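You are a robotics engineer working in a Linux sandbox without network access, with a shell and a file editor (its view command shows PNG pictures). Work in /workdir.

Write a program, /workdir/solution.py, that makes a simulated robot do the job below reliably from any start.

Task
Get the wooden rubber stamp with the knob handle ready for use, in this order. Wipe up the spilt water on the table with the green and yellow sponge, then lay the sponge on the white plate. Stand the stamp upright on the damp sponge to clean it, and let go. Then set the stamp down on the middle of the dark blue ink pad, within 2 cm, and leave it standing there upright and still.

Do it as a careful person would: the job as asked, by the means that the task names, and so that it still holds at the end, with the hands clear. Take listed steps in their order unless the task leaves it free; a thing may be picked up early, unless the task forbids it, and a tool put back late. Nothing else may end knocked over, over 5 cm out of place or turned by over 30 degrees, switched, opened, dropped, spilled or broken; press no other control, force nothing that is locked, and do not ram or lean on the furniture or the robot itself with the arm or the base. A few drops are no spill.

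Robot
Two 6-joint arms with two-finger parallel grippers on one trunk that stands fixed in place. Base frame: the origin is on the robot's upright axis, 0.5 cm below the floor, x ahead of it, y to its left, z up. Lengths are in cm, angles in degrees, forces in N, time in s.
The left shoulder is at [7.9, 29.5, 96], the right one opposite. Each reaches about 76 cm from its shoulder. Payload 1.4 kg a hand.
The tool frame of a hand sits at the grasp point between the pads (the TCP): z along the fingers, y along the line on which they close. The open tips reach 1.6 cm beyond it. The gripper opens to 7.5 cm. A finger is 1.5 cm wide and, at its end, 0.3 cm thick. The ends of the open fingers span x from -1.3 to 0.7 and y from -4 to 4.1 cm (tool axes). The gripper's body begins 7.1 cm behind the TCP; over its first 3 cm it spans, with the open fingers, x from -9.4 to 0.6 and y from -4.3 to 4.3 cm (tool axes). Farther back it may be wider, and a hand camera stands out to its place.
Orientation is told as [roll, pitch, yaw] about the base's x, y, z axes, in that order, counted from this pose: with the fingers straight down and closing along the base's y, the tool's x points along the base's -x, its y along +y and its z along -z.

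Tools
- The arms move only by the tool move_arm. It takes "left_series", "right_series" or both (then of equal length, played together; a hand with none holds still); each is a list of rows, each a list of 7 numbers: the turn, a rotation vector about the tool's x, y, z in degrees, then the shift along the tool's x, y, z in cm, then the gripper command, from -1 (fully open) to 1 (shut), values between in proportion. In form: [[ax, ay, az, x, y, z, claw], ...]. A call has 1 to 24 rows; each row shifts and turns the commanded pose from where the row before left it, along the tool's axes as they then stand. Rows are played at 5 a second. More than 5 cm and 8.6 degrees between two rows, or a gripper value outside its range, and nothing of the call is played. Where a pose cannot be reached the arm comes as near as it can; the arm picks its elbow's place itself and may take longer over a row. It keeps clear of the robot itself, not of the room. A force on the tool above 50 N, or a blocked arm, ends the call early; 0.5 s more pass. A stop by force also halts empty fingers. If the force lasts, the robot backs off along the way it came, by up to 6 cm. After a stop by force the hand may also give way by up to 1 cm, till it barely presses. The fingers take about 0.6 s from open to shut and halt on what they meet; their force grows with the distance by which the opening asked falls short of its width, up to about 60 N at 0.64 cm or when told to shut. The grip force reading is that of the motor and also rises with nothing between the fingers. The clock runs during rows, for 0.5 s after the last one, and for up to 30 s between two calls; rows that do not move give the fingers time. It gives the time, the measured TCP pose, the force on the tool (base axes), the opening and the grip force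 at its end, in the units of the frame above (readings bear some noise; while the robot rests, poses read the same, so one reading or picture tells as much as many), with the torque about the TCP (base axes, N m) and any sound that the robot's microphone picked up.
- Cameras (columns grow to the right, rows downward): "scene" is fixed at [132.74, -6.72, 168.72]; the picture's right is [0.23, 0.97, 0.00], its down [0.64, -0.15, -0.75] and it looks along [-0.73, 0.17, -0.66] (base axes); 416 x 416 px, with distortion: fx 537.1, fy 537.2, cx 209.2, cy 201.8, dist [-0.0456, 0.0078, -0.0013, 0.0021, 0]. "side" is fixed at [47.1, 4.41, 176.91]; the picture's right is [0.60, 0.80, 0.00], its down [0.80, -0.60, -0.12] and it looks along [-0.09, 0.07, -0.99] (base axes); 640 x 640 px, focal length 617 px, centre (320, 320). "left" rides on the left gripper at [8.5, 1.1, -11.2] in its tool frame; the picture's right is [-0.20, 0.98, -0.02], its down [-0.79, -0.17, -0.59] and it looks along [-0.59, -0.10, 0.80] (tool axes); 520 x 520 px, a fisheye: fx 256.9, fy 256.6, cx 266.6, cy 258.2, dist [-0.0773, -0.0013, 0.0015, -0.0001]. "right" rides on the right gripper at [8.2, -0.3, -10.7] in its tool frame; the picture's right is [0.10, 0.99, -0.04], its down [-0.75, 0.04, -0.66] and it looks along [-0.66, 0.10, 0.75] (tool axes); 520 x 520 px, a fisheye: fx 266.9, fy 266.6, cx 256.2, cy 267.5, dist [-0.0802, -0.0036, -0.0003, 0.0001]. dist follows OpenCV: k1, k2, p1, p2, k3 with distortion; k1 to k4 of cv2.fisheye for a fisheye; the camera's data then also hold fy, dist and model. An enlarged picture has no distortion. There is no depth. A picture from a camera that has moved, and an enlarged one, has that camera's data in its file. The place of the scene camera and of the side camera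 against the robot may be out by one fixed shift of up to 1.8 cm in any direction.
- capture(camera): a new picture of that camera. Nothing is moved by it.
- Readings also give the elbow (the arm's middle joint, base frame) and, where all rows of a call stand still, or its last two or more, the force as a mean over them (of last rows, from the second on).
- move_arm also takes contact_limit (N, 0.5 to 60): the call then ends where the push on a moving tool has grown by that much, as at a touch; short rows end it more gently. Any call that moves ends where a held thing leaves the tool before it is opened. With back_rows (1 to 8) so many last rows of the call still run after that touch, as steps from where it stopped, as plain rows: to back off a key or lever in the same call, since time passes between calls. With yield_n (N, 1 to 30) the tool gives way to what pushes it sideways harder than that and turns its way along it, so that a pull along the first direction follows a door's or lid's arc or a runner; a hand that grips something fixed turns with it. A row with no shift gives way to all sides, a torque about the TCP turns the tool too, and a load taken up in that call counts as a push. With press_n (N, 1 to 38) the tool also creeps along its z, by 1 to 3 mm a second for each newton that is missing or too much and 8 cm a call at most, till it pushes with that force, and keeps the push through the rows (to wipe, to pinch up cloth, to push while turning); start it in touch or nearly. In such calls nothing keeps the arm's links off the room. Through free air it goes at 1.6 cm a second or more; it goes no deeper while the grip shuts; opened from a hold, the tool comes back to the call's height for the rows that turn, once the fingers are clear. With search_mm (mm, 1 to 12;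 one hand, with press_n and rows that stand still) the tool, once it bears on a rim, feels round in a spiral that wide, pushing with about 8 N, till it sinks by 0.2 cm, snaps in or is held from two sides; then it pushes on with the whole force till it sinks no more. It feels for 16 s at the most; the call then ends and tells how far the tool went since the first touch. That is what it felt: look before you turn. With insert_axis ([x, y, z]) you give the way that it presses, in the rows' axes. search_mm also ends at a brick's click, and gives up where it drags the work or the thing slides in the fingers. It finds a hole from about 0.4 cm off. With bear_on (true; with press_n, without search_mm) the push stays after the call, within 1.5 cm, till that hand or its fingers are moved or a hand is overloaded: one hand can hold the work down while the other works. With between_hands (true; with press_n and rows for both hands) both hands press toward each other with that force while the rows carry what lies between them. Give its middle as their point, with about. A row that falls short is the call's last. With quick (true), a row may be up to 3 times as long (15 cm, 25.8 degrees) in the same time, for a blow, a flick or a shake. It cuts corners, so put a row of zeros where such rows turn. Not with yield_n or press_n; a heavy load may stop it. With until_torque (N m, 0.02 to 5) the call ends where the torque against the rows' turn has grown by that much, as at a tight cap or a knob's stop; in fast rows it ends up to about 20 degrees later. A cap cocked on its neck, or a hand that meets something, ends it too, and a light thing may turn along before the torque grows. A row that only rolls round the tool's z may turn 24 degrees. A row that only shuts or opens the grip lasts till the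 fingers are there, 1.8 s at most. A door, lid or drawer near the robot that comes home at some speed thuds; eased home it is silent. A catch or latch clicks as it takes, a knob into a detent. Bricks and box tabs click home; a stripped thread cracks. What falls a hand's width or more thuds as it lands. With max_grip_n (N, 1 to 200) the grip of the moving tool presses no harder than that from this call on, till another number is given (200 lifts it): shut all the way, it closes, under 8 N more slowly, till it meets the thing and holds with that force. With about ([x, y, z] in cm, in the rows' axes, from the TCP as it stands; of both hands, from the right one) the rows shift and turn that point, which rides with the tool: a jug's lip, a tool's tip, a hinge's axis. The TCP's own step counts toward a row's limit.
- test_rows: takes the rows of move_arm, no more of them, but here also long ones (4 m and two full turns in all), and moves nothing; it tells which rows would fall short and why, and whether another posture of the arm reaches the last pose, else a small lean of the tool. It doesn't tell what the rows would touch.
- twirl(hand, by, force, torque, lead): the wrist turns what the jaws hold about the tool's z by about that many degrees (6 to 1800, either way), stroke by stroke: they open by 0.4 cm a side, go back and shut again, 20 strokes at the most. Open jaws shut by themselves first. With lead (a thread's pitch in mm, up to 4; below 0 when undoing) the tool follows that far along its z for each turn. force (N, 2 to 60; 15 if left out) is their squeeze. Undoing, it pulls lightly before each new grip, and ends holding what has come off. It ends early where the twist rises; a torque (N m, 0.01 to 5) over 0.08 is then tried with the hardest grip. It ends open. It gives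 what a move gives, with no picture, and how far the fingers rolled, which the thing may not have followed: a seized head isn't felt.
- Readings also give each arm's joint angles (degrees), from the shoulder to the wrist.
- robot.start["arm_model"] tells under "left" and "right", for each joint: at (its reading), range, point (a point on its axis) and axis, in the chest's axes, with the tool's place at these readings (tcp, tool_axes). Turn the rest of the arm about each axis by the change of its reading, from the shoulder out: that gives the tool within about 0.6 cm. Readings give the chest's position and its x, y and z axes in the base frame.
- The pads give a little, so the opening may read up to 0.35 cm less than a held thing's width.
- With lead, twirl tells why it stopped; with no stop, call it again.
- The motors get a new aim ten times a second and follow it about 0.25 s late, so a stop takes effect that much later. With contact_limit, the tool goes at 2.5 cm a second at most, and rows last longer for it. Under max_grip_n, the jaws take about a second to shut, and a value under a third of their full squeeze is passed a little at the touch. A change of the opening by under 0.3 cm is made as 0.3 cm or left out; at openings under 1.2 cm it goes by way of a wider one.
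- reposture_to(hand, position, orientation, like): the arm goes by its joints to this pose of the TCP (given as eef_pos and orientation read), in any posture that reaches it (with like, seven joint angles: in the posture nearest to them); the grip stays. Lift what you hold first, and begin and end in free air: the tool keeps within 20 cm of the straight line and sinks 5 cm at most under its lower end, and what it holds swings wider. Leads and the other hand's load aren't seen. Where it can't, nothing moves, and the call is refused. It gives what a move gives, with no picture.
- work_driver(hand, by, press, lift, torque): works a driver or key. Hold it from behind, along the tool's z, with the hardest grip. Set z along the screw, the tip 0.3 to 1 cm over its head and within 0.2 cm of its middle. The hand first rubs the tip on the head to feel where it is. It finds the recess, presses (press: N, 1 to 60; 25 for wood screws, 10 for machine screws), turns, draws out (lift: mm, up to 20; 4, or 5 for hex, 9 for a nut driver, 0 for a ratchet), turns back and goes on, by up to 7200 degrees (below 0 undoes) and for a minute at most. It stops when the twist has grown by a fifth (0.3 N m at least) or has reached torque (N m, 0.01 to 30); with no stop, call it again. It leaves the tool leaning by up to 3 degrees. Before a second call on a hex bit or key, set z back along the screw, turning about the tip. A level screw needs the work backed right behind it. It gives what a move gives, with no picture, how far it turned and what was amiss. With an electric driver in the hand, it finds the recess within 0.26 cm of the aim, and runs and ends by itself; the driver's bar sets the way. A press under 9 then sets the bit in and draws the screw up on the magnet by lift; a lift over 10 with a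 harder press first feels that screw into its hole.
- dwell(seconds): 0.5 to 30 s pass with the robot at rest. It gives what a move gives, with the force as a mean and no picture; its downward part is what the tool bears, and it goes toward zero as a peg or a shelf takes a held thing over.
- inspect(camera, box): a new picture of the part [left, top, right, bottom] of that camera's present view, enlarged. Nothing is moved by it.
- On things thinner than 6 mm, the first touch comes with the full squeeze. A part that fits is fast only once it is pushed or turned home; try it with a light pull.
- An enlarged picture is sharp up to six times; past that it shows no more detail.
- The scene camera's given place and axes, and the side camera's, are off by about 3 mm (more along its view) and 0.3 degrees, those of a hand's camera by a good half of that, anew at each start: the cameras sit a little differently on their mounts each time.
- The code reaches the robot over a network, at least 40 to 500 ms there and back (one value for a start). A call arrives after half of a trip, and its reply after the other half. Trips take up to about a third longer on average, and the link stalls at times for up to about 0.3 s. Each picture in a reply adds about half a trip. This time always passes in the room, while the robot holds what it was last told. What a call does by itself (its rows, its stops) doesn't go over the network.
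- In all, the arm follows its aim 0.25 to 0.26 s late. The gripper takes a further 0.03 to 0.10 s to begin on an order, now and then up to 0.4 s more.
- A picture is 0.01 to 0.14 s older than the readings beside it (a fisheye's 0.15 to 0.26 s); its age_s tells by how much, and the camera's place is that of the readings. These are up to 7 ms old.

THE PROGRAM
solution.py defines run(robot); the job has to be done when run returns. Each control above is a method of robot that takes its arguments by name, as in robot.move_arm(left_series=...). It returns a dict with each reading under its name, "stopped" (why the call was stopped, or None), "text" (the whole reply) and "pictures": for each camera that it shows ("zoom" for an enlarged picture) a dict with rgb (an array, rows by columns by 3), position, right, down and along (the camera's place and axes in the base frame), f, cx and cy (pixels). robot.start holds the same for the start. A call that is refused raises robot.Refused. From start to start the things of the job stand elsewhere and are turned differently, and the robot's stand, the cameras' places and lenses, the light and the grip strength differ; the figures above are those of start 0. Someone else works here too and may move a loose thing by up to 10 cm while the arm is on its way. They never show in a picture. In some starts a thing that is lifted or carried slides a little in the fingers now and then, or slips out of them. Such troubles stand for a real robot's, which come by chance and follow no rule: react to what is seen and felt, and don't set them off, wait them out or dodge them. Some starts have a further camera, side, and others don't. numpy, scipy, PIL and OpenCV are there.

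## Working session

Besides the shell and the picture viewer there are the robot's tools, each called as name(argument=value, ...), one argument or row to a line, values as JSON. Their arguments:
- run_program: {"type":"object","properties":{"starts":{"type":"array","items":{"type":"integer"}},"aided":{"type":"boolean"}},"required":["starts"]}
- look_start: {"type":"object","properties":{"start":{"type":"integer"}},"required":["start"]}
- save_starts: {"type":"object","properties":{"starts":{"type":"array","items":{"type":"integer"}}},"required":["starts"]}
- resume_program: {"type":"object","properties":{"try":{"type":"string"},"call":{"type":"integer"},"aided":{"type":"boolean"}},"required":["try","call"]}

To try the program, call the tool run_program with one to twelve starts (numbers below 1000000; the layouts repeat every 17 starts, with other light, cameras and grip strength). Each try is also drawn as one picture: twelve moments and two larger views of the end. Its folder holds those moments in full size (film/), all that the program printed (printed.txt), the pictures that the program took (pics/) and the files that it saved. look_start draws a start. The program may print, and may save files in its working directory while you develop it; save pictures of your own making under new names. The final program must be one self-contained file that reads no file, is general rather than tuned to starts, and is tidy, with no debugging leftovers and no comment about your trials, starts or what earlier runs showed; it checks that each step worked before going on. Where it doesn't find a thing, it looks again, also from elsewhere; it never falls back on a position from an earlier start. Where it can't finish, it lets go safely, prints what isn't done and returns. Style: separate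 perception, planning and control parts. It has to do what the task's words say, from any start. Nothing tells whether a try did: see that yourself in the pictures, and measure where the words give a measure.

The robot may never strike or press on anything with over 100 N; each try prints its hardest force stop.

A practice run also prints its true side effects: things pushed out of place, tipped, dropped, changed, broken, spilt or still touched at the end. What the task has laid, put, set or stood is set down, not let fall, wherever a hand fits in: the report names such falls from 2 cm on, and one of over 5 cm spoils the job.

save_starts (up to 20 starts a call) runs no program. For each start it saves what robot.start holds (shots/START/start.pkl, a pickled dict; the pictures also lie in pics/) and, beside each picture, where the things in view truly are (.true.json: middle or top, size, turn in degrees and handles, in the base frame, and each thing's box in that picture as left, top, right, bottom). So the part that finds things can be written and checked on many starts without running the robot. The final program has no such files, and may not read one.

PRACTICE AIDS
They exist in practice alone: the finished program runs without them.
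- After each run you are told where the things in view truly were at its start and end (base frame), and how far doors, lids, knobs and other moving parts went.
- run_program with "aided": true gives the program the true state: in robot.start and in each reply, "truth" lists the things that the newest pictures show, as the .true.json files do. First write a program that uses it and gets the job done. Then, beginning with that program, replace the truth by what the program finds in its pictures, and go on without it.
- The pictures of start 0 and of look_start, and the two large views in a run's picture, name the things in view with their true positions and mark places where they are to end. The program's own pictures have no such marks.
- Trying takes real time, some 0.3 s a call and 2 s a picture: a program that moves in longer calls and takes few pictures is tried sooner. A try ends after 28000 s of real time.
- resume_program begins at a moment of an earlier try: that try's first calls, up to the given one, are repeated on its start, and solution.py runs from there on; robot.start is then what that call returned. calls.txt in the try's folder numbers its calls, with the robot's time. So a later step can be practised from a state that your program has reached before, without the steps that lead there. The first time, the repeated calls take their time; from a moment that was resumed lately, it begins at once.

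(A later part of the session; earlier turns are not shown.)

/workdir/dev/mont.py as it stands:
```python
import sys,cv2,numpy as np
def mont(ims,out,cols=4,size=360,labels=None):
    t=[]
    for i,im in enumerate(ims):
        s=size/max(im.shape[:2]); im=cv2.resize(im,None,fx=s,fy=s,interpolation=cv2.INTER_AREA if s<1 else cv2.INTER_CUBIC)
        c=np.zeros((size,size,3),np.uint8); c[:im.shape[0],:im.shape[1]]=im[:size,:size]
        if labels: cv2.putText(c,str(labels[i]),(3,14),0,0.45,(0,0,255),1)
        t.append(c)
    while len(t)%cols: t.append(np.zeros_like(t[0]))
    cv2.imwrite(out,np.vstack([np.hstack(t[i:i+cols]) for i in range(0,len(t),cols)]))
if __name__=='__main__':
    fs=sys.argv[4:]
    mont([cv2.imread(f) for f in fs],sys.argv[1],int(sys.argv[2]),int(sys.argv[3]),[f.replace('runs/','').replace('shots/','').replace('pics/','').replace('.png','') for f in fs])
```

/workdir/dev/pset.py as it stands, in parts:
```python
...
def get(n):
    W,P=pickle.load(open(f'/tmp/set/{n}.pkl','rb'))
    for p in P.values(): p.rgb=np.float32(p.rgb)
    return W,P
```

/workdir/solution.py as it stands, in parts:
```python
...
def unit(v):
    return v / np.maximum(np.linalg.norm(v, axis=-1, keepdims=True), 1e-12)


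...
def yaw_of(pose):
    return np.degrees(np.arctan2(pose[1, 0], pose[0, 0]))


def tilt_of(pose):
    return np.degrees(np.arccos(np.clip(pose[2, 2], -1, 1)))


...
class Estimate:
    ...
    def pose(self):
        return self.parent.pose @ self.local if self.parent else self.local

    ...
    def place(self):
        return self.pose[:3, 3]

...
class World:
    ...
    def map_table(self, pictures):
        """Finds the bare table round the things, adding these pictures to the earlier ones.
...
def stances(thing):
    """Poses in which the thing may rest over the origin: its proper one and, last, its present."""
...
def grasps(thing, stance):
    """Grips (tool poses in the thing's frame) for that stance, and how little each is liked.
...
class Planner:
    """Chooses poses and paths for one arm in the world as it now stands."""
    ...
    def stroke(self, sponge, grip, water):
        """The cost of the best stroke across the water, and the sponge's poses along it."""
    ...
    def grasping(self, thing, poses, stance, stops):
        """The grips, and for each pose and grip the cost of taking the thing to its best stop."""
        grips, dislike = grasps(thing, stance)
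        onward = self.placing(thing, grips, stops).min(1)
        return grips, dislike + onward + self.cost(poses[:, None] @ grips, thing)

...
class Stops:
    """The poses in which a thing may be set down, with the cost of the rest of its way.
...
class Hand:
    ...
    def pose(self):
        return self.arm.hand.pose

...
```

```bash
cd /workdir/dev && cat lib.py replay.py && for f in t48.py t49.py t51.py t52.py; do echo "--- $f"; cat $f; done; ls ../runs/037_start833/pics | grep png | tr '\n' ' '; grep -n DROP_SIZE ../solution.py | head -3
```

```text
import pickle, json, glob, os, sys, time
for _f in sorted(glob.glob('/workdir/src/*.py')): exec(compile(open(_f).read(),_f,'exec'))
from mont import mont
np.set_printoptions(precision=2,suppress=True,linewidth=170)
NAMES={'sponge':'sponge','plate':'side plate','pad':'ink pad','stamp':'rubber stamp'}
def starts(): return sorted(int(d) for d in os.listdir('/workdir/shots'))
def load(i):
    s=pickle.load(open(f'/workdir/shots/{i}/start.pkl','rb')); t={}
    for f in glob.glob(f'/workdir/shots/{i}/pics/*.true.json'):
        for o in json.load(open(f))['things']: t.setdefault(o['name'],o)
    return s,t
def true_poses(t):
    z=t['ink pad']['foot_top_z'][0]; out={}
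    for n,k in NAMES.items():
        o=t[k]
        if n=='sponge':
            c=np.array(o['corners'])[:,:2]; a=c[1]-c[0]+c[2]-c[3]; b=c[2]-c[1]+c[3]-c[0]; d=a if np.linalg.norm(a)>np.linalg.norm(b) else b; yaw=np.degrees(np.arctan2(d[1],d[0]))
        else: yaw=o['yaw']
        out[n]=level([*o['centre'][:2],z],yaw)
    return out
def rpose(r,h): return frame(r[h+'_eef_pos'],Rotation.from_euler('xyz',r[h+'_orientation'],degrees=True).as_matrix()@np.diag([-1.,1,-1]))
def overlay(pic,edges,S=2,extra=()):
    im=cv2.resize(pic.rgb[:,:,::-1].astype(np.uint8),None,fx=S,fy=S,interpolation=cv2.INTER_CUBIC)
    def dots(P,col):
        for u in pic.pixels(P): cv2.circle(im,tuple(int(round((v+.5)*S*16-8)) for v in np.clip(u,-5000,5000)),14,col,-1,cv2.LINE_AA,4)
    for e in edges:
        if e.picture is not pic: continue
        T=e.thing.pose
        for part in e.thing.parts: dots(apply(T,part.outline(apply(inverse(T),pic.eye)/e.thing.scale,0.3 if e.thing.name=='stamp' else 0.6)[0]*e.thing.scale),(255,0,255))
        if len(e.points):
            ok=abs(e.misses())<0.06+2*e.noise; P=apply(T,e.points*e.thing.scale); dots(P[ok],(0,255,0)); dots(P[~ok],(0,0,255))
    for s,T,m in extra: dots(apply(T,s.outline(apply(inverse(T),pic.eye),0.5)[0]),(255,255,0))
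    return im
"""Replays a run's log through the run's own solution.py (or current src with --new), calling hook(job,pictures,callno) after each look."""
import sys,numpy as np,cv2,glob
from rl import *
from mont import mont
class Done(Exception): pass
class Replay:
    class Refused(Exception): pass
    def __init__(s,L,upto=None): s.L=L; s.k=0; s.start=L[0][2]; s.upto=upto or len(L)-1
    def __getattr__(s,name):
        def call(**kw):
            if s.k>=s.upto: raise Done
            s.k+=1; n,k,rep=s.L[s.k]
            if n!=name or k.get('camera')!=kw.get('camera') or set(k)!=set(kw): print('DIVERGED at',s.k,n,name); raise Done
            return rep
        return call
def replay(r,hook,upto=None,new=False):
    src=''.join(open(f).read() for f in sorted(glob.glob('/workdir/src/*.py'))) if new else open(rundir(r)+'/solution.py').read().split('# ---- DEBUG TAIL')[0]
    G={}; exec(compile(src,'sol','exec'),G); R=Replay(readlog(r),upto); look=G['Job'].look
    def spy(self,*a,**k):
        out=look(self,*a,**k); hook(G,self,out,R.k); return out
    G['Job'].look=spy
    try: G['run'](R)
    except Done: pass
--- t48.py
import pickle
R=sum((pickle.load(open(f'/tmp/set/r{i}.pkl','rb')) for i in (0,1)),[])
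for name,k,sg in (('score',2,1),('small',3,1),('big',3,-1),('off',4,-1),('false',5,-1)):
    print(name)
    for r in sorted(R,key=lambda r:sg*r[k])[:7 if k!=3 else 3]: print('  ',*r)
--- t49.py
from pset import *
from mkset import data
d='../runs/030_start612'
fs=sorted(glob.glob(d+'/pics/*.png'),key=lambda f:int(os.path.basename(f).split('_')[0]))
pc=[int(c.split()[0]) for c in open(d+'/calls.txt').read().splitlines() if 'capture' in c or 'inspect' in c]
F=dict(zip(pc,[f for f in fs if not os.path.basename(f).startswith('000')]))
W,P=get(612); a=W.arms['left']; s=load(612)[0]; mount=inverse(rpose(s,'left'))@camera_pose(s['pictures']['left']); st,pad=W.things['stamp'],W.things['pad']
for k in [191,198,208,215,223,235,242,250,264,277,284,292,306,317,324,332,343]:
    T=camera_pose(data(F[k+4]))@inverse(mount); a.read_pose=T; a.angles=a.kinematics.solve(T[None],0)[0][0]; a.hand.reset(a.pose_at(a.angles)); a.opening=2.85; W.cover={}
    pics=[W.picture('scene',data(F[k+1]),P['scene'].wood),W.picture('side',data(F[k+3]),P['side'].wood)]
    st.known=False; W.stand(pad,pad.pose); W.fit(pics,[pad],[pad],(1.5,.8,.4,.3)); st.known=True; best=(0,)
    hp=W.picture('left',data(F[k+4])); W.align(a,[hp]); a.learn(); pics.append(hp)
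    for sw in (0,10,-10,20,-20):
        knob=apply(a.hand.pose,KNOB_IN_HAND); R=turn([0,sw,0])@turn([0,0,yaw_of(a.hand.pose)+95]); st.reset(frame(knob-6*R[:,2],R),doubt(1,10)); e=W.fit(pics,[st],[st],(1.5,1,.6,.3,.3))
        if agreement(e)>best[0]: best=(agreement(e),st.pose)
    st.reset(best[1]); L=inverse(a.hand.pose)@st.pose
    print(k,'read',T[:3,3],f'T{180-tilt_of(T):.0f}/{180-tilt_of(a.hand.pose):.0f} cam z {apply(a.hand.pose,a.housing)[:,2].min()-W.table:.1f} q4 {a.angles[3]:.0f} | {best[0]:.2f} foot',(st.place-[0,0,W.table]).round(1),'lean',np.degrees(st.pose[:2,2]).round(),'knob',apply(L,6*UP).round(1),f'slant {tilt_of(L):.0f} pad',pad.place[:2].round(1))
--- t51.py
from pset import *
from mkset import data,one
ims=[];lab=[]
for n in (721,728,731,714):
    d=f'/workdir/runs/035_start{n}'
    if not os.path.exists(f'/tmp/set/{n}.pkl'): one(d)
    W,P=get(n); s=load(n)[0]; w,ok=W.map_table(list(P.values())); print(n,len(w)/4,ok,w.min(0),w.max(0))
    fs=sorted(glob.glob(d+'/pics/*.png'),key=lambda f:int(os.path.basename(f).split('_')[0]))
    looks=[k for k,f in enumerate(fs) if f.endswith('right.png') and fs[k-1].endswith('left.png') and fs[k-2].endswith('zoom.png')]
    for k in looks[:1]+(looks[3:4] if n==721 else []):
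        D=[data(f) for f in fs[k-5:k+1]]
        for h,x in zip(SIDES,D[4:]):
            a=W.arms[h]; T=camera_pose(x)@inverse(inverse(rpose(s,h))@camera_pose(s['pictures'][h])); a.angles=a.kinematics.solve(T[None],0)[0][0]; a.hand.reset(a.pose_at(a.angles))
        W.cover={}; pics=[]
        for c,x in zip(('scene','scene','side','side','left','right'),D): pics.append(W.picture(c,x,pics[-1].wood if len(pics) in(1,3) else None))
        left,sh=W.water_left(pics,w); print('  left',len(left)/16,left.mean(0) if len(left) else '',sh.mean())
        if len(left):
            ch=Chart(w.min(0)-9,w.max(0)+9,.25)
            for l in W.marks(pics,ch): t=ch.read(l,left).mean(0); print('     ',t[0],tint(t))
        m=w.mean(0); C=Chart(m-8,m+8,0.07)
        for j in (1,3,4,5):
            p=pics[j]; im=blur(p.colours(p.pixels(C.points(W.table))),1)[...,::-1]; im=np.ascontiguousarray(np.uint8(np.clip(128+600*np.log((im+6)/(np.median(im[60:170,60:170],(0,1))+6)),0,255)))
            if j==5:
                for q in w: cv2.circle(im,tuple(np.int32((q[:2]-C.low)/.07)[::-1].tolist()),0,(255,0,0))
                for q in left: cv2.circle(im,tuple(np.int32((q[:2]-C.low)/.07)[::-1].tolist()),1,(0,0,255))
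            ims.append(im); lab.append(f'{n} {j}')
mont(ims,'../pics/m.png',4,230,lab)
--- t52.py
from pset import *
for n in map(int,sys.argv[1:]):
    W,P=get(n); W.surveys={}; w,ok=W.map_table(list(P.values())); pl=[Planner(W,a) for a in W.arms.values()]; sp=W.things['sponge']
    grips,_=grasps(sp,stances(sp)[0]); work=np.array([[p.stroke(sp,g,w)[0] for g in grips] for p in pl]); work=np.minimum(work,work.min()+12)
    st=Stops(pl,sp,W.things['plate']); c,g,p=min([(*p.grasp(sp,st,k),p) for p,k in zip(pl,work)],key=lambda x:x[0])
    c,s=p.stroke(sp,g,w); way=s[-1,:3,3]-s[0,:3,3]; aside=unit(np.cross(UP,way)); sh=np.array([-2.4,-1.8,-1.3,-.7,0,.7,1.3,1.8,2.4])
    cost=p.rubbing(sp,g,np.array([frame(x*aside)@s for x in sh]))
    print(n,p.arm.side,f'tilt {180-tilt_of(s[0]@g):.0f} yaw {yaw_of(s[0]):.0f} way',way[:2].round(1),'along' if abs(unit(way)@s[0,:3,0])>.7 else 'across','aside',aside[:2],f'width {np.ptp(w@aside):.1f}',(cost-cost[4]).round(1))
000_left.png 000_right.png 000_scene.png 000_side.png 001_scene.png 002_right.png 003_left.png 004_side.png 005_zoom.png 006_zoom.png 007_zoom.png 008_zoom.png 009_zoom.png 010_zoom.png 011_zoom.png 013_zoom.png 019_scene.png 020_side.png 021_left.png 022_right.png 026_scene.png 027_zoom.png 028_side.png 029_zoom.png 030_left.png 032_scene.png 033_zoom.png 034_side.png 035_zoom.png 036_left.png 041_scene.png 042_zoom.png 043_side.png 044_zoom.png 045_left.png 053_scene.png 054_zoom.png 055_side.png 056_zoom.png 057_left.png 061_scene.png 062_zoom.png 063_side.png 064_zoom.png 065_left.png 078_scene.png 079_zoom.png 080_side.png 081_zoom.png 082_left.png 087_scene.png 088_zoom.png 089_side.png 090_zoom.png 091_left.png 092_right.png 096_scene.png 097_zoom.png 098_side.png 099_zoom.png 100_left.png 107_scene.png 108_zoom.png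 109_side.png 110_zoom.png 111_left.png 119_scene.png 120_zoom.png 121_side.png 122_zoom.png 123_left.png 124_right.png 128_scene.png 129_zoom.png 130_side.png 131_zoom.png 132_left.png 134_scene.png 135_zoom.png 136_side.png 137_zoom.png 138_left.png 146_scene.png 147_zoom.png 148_side.png 149_zoom.png 150_left.png 153_scene.png 154_zoom.png 155_side.png 156_zoom.png 157_left.png 169_scene.png 170_zoom.png 171_side.png 172_zoom.png 173_left.png 179_scene.png 180_zoom.png 181_side.png 182_zoom.png 183_left.png 184_right.png 187_scene.png 188_zoom.png 189_side.png 190_zoom.png 191_left.png 193_scene.png 194_zoom.png 195_side.png 196_zoom.png 197_left.png 207_scene.png 208_zoom.png 209_side.png 210_zoom.png 211_left.png 214_scene.png 215_zoom.png 216_side.png 217_zoom.png 218_left.png 224_scene.png 225_zoom.png 226_side.png 227_zoom.png 228_left.png 234_scene.png 235_zoom.png 236_side.png 237_zoom.png 238_left.png 239_right.png 241_scene.png 242_zoom.png 243_side.png 244_zoom.png 245_left.png 246_right.png 636:DROP_SIZE = 0.25  # the spacing of the points at which the wiped table is checked
1053:        chart = Chart(puddle.min(0) - 9, puddle.max(0) + 9, DROP_SIZE)
1056:        layers[np.array([grown(mask, 0.75 / DROP_SIZE) for mask in dark])] = np.ma.masked
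```

```bash
cd /workdir && cut -c1-90 runs/037_start833/calls.txt | sed -n 1,110p
```

```text
1 0.2 s capture
2 0.7 s capture
3 1.1 s capture
4 1.8 s capture
5 2.8 s inspect
6 3.3 s inspect
7 3.7 s inspect
8 4.2 s inspect
9 4.6 s inspect
10 5.1 s inspect
11 5.5 s inspect
12 6.0 s inspect
13 8.2 s test_rows
14 10.5 s move_arm
15 10.9 s test_rows
16 13.1 s move_arm
17 13.4 s capture
18 13.8 s capture
19 14.3 s capture
20 14.8 s capture
21 18.1 s test_rows
22 22.3 s move_arm
23 22.6 s capture
24 23.1 s inspect
25 23.6 s capture
26 24.1 s inspect
27 24.5 s capture
28 27.2 s move_arm
29 27.6 s capture
30 28.1 s inspect
31 28.5 s capture
32 29.0 s inspect
33 29.4 s capture
34 31.6 s move_arm
35 32.8 s move_arm
36 34.5 s move_arm
37 34.7 s capture
38 35.2 s inspect
39 35.6 s capture
40 36.1 s inspect
41 36.5 s capture
42 39.1 s move_arm
43 41.1 s move_arm
44 42.0 s move_arm
45 43.0 s move_arm
46 44.1 s move_arm
47 46.0 s move_arm
48 46.3 s capture
49 46.8 s inspect
50 47.2 s capture
51 47.7 s inspect
52 48.2 s capture
53 49.5 s test_rows
54 53.3 s move_arm
55 53.7 s capture
56 54.1 s inspect
57 54.6 s capture
58 55.0 s inspect
59 55.5 s capture
60 58.8 s move_arm
61 62.2 s move_arm
62 65.4 s move_arm
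63 68.8 s move_arm
64 72.0 s move_arm
65 75.4 s move_arm
66 78.6 s move_arm
67 81.2 s move_arm
68 81.5 s capture
69 82.0 s inspect
70 82.4 s capture
71 82.9 s inspect
72 83.3 s capture
73 84.9 s test_rows
74 88.8 s move_arm
75 92.7 s move_arm
76 93.0 s capture
77 93.5 s inspect
78 93.9 s capture
79 94.4 s inspect
80 94.9 s capture
81 95.3 s capture
82 96.8 s test_rows
83 98.2 s move_arm
84 98.5 s capture
85 99.0 s inspect
86 99.4 s capture
87 99.8 s inspect
88 100.5 s capture
89 102.8 s move_arm
90 104.4 s move_arm
91 105.7 s move_arm
92 106.9 s move_arm
93 108.1 s move_arm
94 108.4 s capture
95 108.9 s inspect
96 109.3 s capture
97 109.8 s inspect
98 110.2 s capture
99 112.7 s move_arm
100 114.7 s move_arm
101 117.1 s move_arm
102 117.6 s test_rows
103 122.6 s move_arm
104 122.9 s capture
105 123.3 s inspect
106 123.8 s capture
107 124.3 s inspect
108 124.7 s capture
109 125.2 s capture
110 127.1 s test_rows
```

```bash
cd /workdir/dev && md5sum ../solution.py && cat pset.py mkset.py && ls /tmp/set | wc -l && sed -e 's/(721,728,731,714)/(833,850,816)/; s/035_start/037_start/; s/looks\[:1\]+(looks\[3:4\] if n==721 else \[\])/looks[:1]/' t51.py > t53.py && python3 t53.py && python3 t52.py 833 850 816; wc -l ../runs/037_start*/calls.txt
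```

```text
e4312f8f7d5d64d7e51c76cc5452a334  ../solution.py
from lib import *
import lib
def names(): return sorted((int(f[:-4]) for f in os.listdir('/tmp/set') if f[0].isdigit()),key=lambda n:(n%17,n))
def get(n):
    W,P=pickle.load(open(f'/tmp/set/{n}.pkl','rb'))
    for p in P.values(): p.rgb=np.float32(p.rgb)
    return W,P
"""survey pictures of every run -> /tmp/set/START.pkl (world after the first look, with its pictures)"""
from lib import *
import lib
def data(f):
    d=json.load(open(f[:-4]+'.json')); d['rgb']=cv2.imread(f)[:,:,::-1].copy(); return d
def one(d):
    n=int(d.split('start')[1])
    if os.path.exists(f'/workdir/shots/{n}'): s=load(n)[0]
    else:
        s=pickle.load(open(d+'/log.pkl','rb'))[0][2]
    files=sorted(glob.glob(d+'/pics/*.png'),key=lambda f:int(os.path.basename(f).split('_')[0]))
    cam=lambda f:os.path.basename(f)[:-4].split('_')[1]
    files=[f for f in files if not os.path.basename(f).startswith('000_')]
    k=[cam(f) for f in files].index('zoom'); first=files[:k]; j=k
    while cam(files[j])=='zoom': j+=1
    zooms=files[k:j]; second=files[j:j+k]
    s['pictures']={cam(f):data(f) for f in first}
    W=World(s); P={c:W.picture(c,x) for c,x in s['pictures'].items()}
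    for th,c in product(W.things.values(),W.fixed):
        if not th.known: W.search(th,[P[c]],WORK_AREA)
    fixed=[P[c] for c in W.fixed]
    for z in map(data,zooms):
        c=min(W.fixed,key=lambda c:np.linalg.norm(P[c].eye-z['position'])); fixed.append(W.picture(c,z,P[c].wood))
    W.calibrate(fixed); W.update(list(P.values()))
    D={cam(f):data(f) for f in second}
    for h,a in W.arms.items():
        mount=inverse(a.read_pose)@camera_pose(s['pictures'][h]); T=camera_pose(D[h])@inverse(mount)
        a.read_pose=T; a.angles=a.kinematics.solve(T[None],0)[0][0]; a.hand.reset(a.pose_at(a.angles))
    P2={c:W.picture(c,x) for c,x in D.items()}; W.update(list(P2.values())); W.cover={}
    for p in P2.values(): p.rgb=np.uint8(p.rgb)
    pickle.dump((W,P2),open(f'/tmp/set/{n}.pkl','wb')); return n,[t.name for t in W.things.values() if not t.sure]
if __name__=='__main__':
    os.makedirs('/tmp/set',exist_ok=True); todo={}
    for d in sorted(glob.glob('/workdir/runs/0*_start*')):
        n=int(d.split('start')[1])
        if int(d.split('/')[-1][:3])>=8 and (os.path.exists(d+'/log.pkl') or os.path.exists(f'/workdir/shots/{n}')): todo.setdefault(n,d)
    for n,d in list(todo.items())[int(sys.argv[1])::2]:
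        if os.path.exists(f'/tmp/set/{n}.pkl'): continue
        try: print(*one(d),end='; ',flush=True)
        except Exception as e: print(d,repr(e))
109
  279 ../runs/037_start816/calls.txt
  225 ../runs/037_start817/calls.txt
  336 ../runs/037_start820/calls.txt
  225 ../runs/037_start821/calls.txt
  279 ../runs/037_start826/calls.txt
  284 ../runs/037_start827/calls.txt
  224 ../runs/037_start828/calls.txt
  293 ../runs/037_start830/calls.txt
  228 ../runs/037_start832/calls.txt
  225 ../runs/037_start833/calls.txt
  273 ../runs/037_start847/calls.txt
  362 ../runs/037_start850/calls.txt
 3233 totalTraceback (most recent call last):
  File "/workdir/dev/t53.py", line 6, in <module>
    if not os.path.exists(f'/tmp/set/{n}.pkl'): one(d)
                                                ~~~^^^
  File "/workdir/dev/mkset.py", line 10, in one
    s=pickle.load(open(d+'/log.pkl','rb'))[0][2]
                  ~~~~^^^^^^^^^^^^^^^^^^^
FileNotFoundError: [Errno 2] No such file or directory: '/workdir/runs/037_start833/log.pkl'
```

save_starts(
  starts=[816,817,820,821,826,827,828,830,832,833,847,850],
)

```text
shots/816: start.pkl, pics/000_scene.true.json, pics/000_right.true.json, pics/000_left.true.json, pics/000_side.true.json
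shots/817: start.pkl, pics/000_scene.true.json, pics/000_right.true.json, pics/000_left.true.json, pics/000_side.true.json
shots/820: start.pkl, pics/000_scene.true.json, pics/000_right.true.json, pics/000_left.true.json, pics/000_side.true.json
shots/821: start.pkl, pics/000_scene.true.json, pics/000_right.true.json, pics/000_left.true.json, pics/000_side.true.json
shots/826: start.pkl, pics/000_scene.true.json, pics/000_right.true.json, pics/000_left.true.json, pics/000_side.true.json
shots/827: start.pkl, pics/000_scene.true.json, pics/000_right.true.json, pics/000_left.true.json, pics/000_side.true.json
shots/828: start.pkl, pics/000_scene.true.json, pics/000_right.true.json, pics/000_left.true.json, pics/000_side.true.json
shots/830: start.pkl, pics/000_scene.true.json, pics/000_right.true.json, pics/000_left.true.json, pics/000_side.true.json
shots/832: start.pkl, pics/000_scene.true.json, pics/000_right.true.json, pics/000_left.true.json, pics/000_side.true.json
shots/833: start.pkl, pics/000_scene.true.json, pics/000_right.true.json, pics/000_left.true.json, pics/000_side.true.json
shots/847: start.pkl, pics/000_scene.true.json, pics/000_right.true.json, pics/000_left.true.json, pics/000_side.true.json
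shots/850: start.pkl, pics/000_scene.true.json, pics/000_right.true.json, pics/000_left.true.json, pics/000_side.true.json
```

```bash
cd /workdir/dev && python3 t53.py && python3 t52.py 833 850 816
```

```text
833 35.5 True [24.5  20.   76.42] [30.5  26.5  76.42]
  left 0.3125 [24.75 22.25 76.42] 1.0
      -0.049574467539787295 0.011891540139913559
      -0.053084266185760495 0.0532132625579834
      -0.0703696846961975 0.03688763976097107
      -0.061870265007019046 0.04854691028594971
      -- --
      -0.06457626223564147 0.00982106402516365
850 34.5 True [24.   18.   76.17] [30.   24.5  76.17]
  left 0.0  1.0
816 34.0 True [24.5  19.5  76.56] [30.   26.   76.56]
  left 0.0  1.0
833 left tilt 45 yaw 100 way [-1.7  9.6] along aside [-0.98 -0.17] width 6.4 [-0.7 -1.1 -1.2 -1.1  0.   3.2  inf  inf  inf]
850 left tilt 10 yaw -120 way [ 7.4 -4.3] across aside [0.5  0.87] width 7.2 [ inf  inf  inf  inf  0.  -2.2 -3.5 -4.2 -4.8]
816 left tilt 10 yaw 140 way [-6.6 -7.8] across aside [ 0.77 -0.64] width 5.9 [ inf  inf  inf  inf  0.  -1.1 -2.1 -2.8 -3.3]
```

View /workdir/pics/m.png

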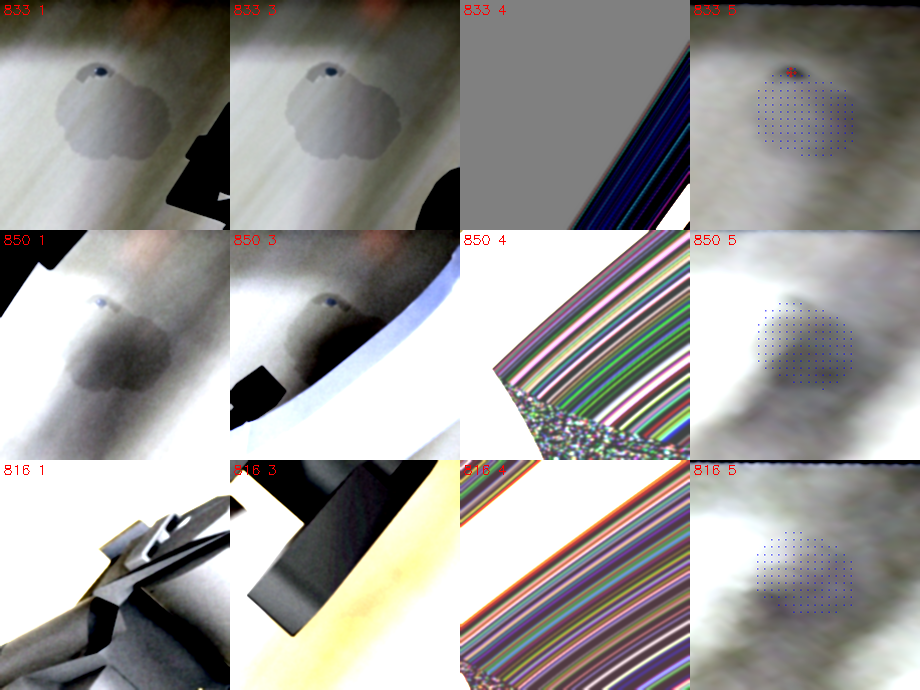

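```bash
cd /workdir/dev && grep -n "SPONGE_SIZE =\|^SHELF" ../solution.py && cat > t54.py <<'E'
from lib import *
ims=[];lab=[]
for n in (833,850,816):
    d=f'/workdir/runs/037_start{n}'
    fs=sorted(glob.glob(d+'/pics/*_scene.png'),key=lambda f:int(os.path.basename(f).split('_')[0]))
    for f in fs[5:10]:
        ims.append(cv2.resize(cv2.imread(f)[90:330,130:370],None,fx=2,fy=2,interpolation=cv2.INTER_CUBIC)); lab.append(f'{n} '+os.path.basename(f)[:3])
mont(ims,'../pics/m.png',5,300,lab)
E
python3 t54.py
cat > t55.py <<'E'
from pset import *
for n in map(int,sys.argv[1:]):
    W,P=get(n); W.surveys={}; w,ok=W.map_table(list(P.values())); pl=[Planner(W,a) for a in W.arms.values()]; sp=W.things['sponge']
    grips,dis=grasps(sp,stances(sp)[0]); st=Stops(pl,sp,W.things['plate'])
    print(n,{k:t.place[:2].round(0).tolist() for k,t in W.things.items()},'water',w.mean(0)[:2])
    for p in pl:
        _,(gc,)=p.grasping(sp,sp.pose[None],stances(sp)[-1],st)
        for g,k in zip(grips,gc):
            c,s=p.stroke(sp,g,w)
            if not np.isfinite(c): continue
            way=s[-1,:3,3]-s[0,:3,3]
            print('  ',p.arm.side,f'tilt {180-tilt_of(s[0]@g):3.0f} grasp {k:5.1f} stroke {c:5.1f} yaw {yaw_of(s[0]):4.0f} way',way[:2].round(1),'along' if abs(unit(way)@s[0,:3,0])>.7 else 'across')
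E
python3 t55.py 833 850
```

```text
153:SPONGE_SIZE = np.array([9.5, 6.5, 3.2])
186:SHELF = np.array([[-10, -43, 79.5], [15, 43, 85.0]])  # the robot's plate that carries the arms
833 {'plate': [67.0, 6.0], 'pad': [58.0, 30.0], 'sponge': [42.0, -1.0], 'stamp': [51.0, 10.0]} water [27.69 23.2 ]
   left tilt  12 grasp   inf stroke   0.0 yaw  -20 way [ 3.9 10.6] across
   left tilt   0 grasp   inf stroke   0.1 yaw    0 way [ 0.  10.5] across
   left tilt  10 grasp   inf stroke   8.5 yaw   80 way [1.7 9.9] along
   left tilt  20 grasp   inf stroke  10.2 yaw   80 way [1.7 9.9] along
   left tilt  28 grasp   inf stroke   9.1 yaw -100 way [ -1.9 -10.8] along
   left tilt  35 grasp   inf stroke   9.9 yaw -100 way [-1.7 -9.9] along
   left tilt  40 grasp   inf stroke  13.3 yaw  -80 way [ 1.7 -9.6] along
   left tilt  45 grasp   inf stroke  13.9 yaw  -80 way [ 1.7 -9.6] along
   left tilt  12 grasp   inf stroke   0.0 yaw  160 way [ -3.9 -10.6] across
   left tilt   0 grasp  12.7 stroke   0.1 yaw -180 way [  0.  -10.5] across
   left tilt  10 grasp   9.5 stroke   8.5 yaw -100 way [-1.7 -9.9] along
   left tilt  20 grasp   9.7 stroke  10.2 yaw -100 way [-1.7 -9.9] along
   left tilt  28 grasp  10.1 stroke   9.1 yaw   80 way [ 1.9 10.8] along
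   left tilt  35 grasp  10.6 stroke   9.9 yaw   80 way [1.7 9.9] along
   left tilt  40 grasp  11.1 stroke  13.3 yaw  100 way [-1.7  9.6] along
   left tilt  45 grasp   5.5 stroke  13.9 yaw  100 way [-1.7  9.6] along
   left tilt  45 grasp   inf stroke  15.3 yaw  -80 way [ 1.7 -9.6] along
   left tilt  50 grasp   inf stroke  17.4 yaw  -80 way [ 1.7 -9.6] along
   left tilt  45 grasp   9.5 stroke  15.3 yaw  100 way [-1.7  9.6] along
   left tilt  50 grasp  10.6 stroke  17.4 yaw  100 way [-1.7  9.6] along
   right tilt  35 grasp  16.7 stroke   7.4 yaw   80 way [1.7 9.9] along
   right tilt  40 grasp   inf stroke   6.9 yaw   80 way [ 1.9 10.8] along
   right tilt  45 grasp   inf stroke   4.9 yaw  120 way [-5.9 -3.4] across
   right tilt  35 grasp  14.4 stroke   7.4 yaw -100 way [-1.7 -9.9] along
   right tilt  40 grasp  15.5 stroke   6.9 yaw -100 way [ -1.9 -10.8] along
   right tilt  45 grasp  16.7 stroke   4.9 yaw  -60 way [5.9 3.4] across
   right tilt  45 grasp   inf stroke   3.8 yaw  120 way [-5.9 -3.4] across
   right tilt  50 grasp   inf stroke   3.6 yaw  120 way [-5.9 -3.4] across
   right tilt  45 grasp  21.9 stroke   3.8 yaw  -60 way [5.9 3.4] across
   right tilt  50 grasp  20.5 stroke   3.6 yaw  -60 way [5.9 3.4] across
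850 {'plate': [67.0, 4.0], 'pad': [57.0, 28.0], 'sponge': [41.0, -3.0], 'stamp': [51.0, 8.0]} water [26.88 21.24]
   left tilt  12 grasp   inf stroke   0.0 yaw  -20 way [ 3.8 10.5] across
   left tilt   0 grasp   inf stroke   0.1 yaw    0 way [ 0.  10.5] across
   left tilt  10 grasp   inf stroke   6.6 yaw   60 way [-7.4  4.3] across
   left tilt  20 grasp   inf stroke   8.5 yaw -100 way [-1.7 -9.8] along
   left tilt  28 grasp   inf stroke   7.8 yaw -100 way [ -1.9 -10.8] along
   left tilt  35 grasp   inf stroke   8.8 yaw -100 way [-1.7 -9.8] along
   left tilt  40 grasp   inf stroke  11.5 yaw -100 way [-1.7 -9.8] along
   left tilt  45 grasp   inf stroke  13.3 yaw  -80 way [ 1.7 -9.6] along
   left tilt  12 grasp   inf stroke   0.0 yaw  160 way [ -3.8 -10.5] across
   left tilt   0 grasp   inf stroke   0.1 yaw -180 way [  0.  -10.5] across
   left tilt  10 grasp   9.9 stroke   6.6 yaw -120 way [ 7.4 -4.3] across
   left tilt  20 grasp  10.1 stroke   8.5 yaw   80 way [1.7 9.8] along
   left tilt  28 grasp  10.5 stroke   7.8 yaw   80 way [ 1.9 10.8] along
   left tilt  35 grasp  11.0 stroke   8.8 yaw   80 way [1.7 9.8] along
   left tilt  40 grasp  11.5 stroke  11.5 yaw   80 way [1.7 9.8] along
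   left tilt  45 grasp   5.9 stroke  13.3 yaw  100 way [-1.7  9.6] along
   left tilt  45 grasp   inf stroke  14.1 yaw  -80 way [ 1.7 -9.6] along
   left tilt  50 grasp   inf stroke  16.1 yaw  -80 way [ 1.7 -9.6] along
   left tilt  45 grasp   9.5 stroke  14.1 yaw  100 way [-1.7  9.6] along
   left tilt  50 grasp  10.6 stroke  16.1 yaw  100 way [-1.7  9.6] along
   right tilt  35 grasp  16.9 stroke   6.7 yaw   80 way [1.7 9.8] along
   right tilt  40 grasp   inf stroke   6.2 yaw   80 way [ 1.9 10.8] along
   right tilt  45 grasp   inf stroke   4.9 yaw  120 way [-5.9 -3.4] across
   right tilt  35 grasp  15.0 stroke   6.7 yaw -100 way [-1.7 -9.8] along
   right tilt  40 grasp  16.1 stroke   6.2 yaw -100 way [ -1.9 -10.8] along
   right tilt  45 grasp  17.3 stroke   4.9 yaw  -60 way [5.9 3.4] across
   right tilt  45 grasp   inf stroke   3.7 yaw  120 way [-5.9 -3.4] across
   right tilt  50 grasp   inf stroke   3.5 yaw  120 way [-5.9 -3.4] across
   right tilt  45 grasp  22.4 stroke   3.7 yaw  -60 way [5.9 3.4] across
   right tilt  50 grasp  24.3 stroke   3.5 yaw  -60 way [5.9 3.4] across
```

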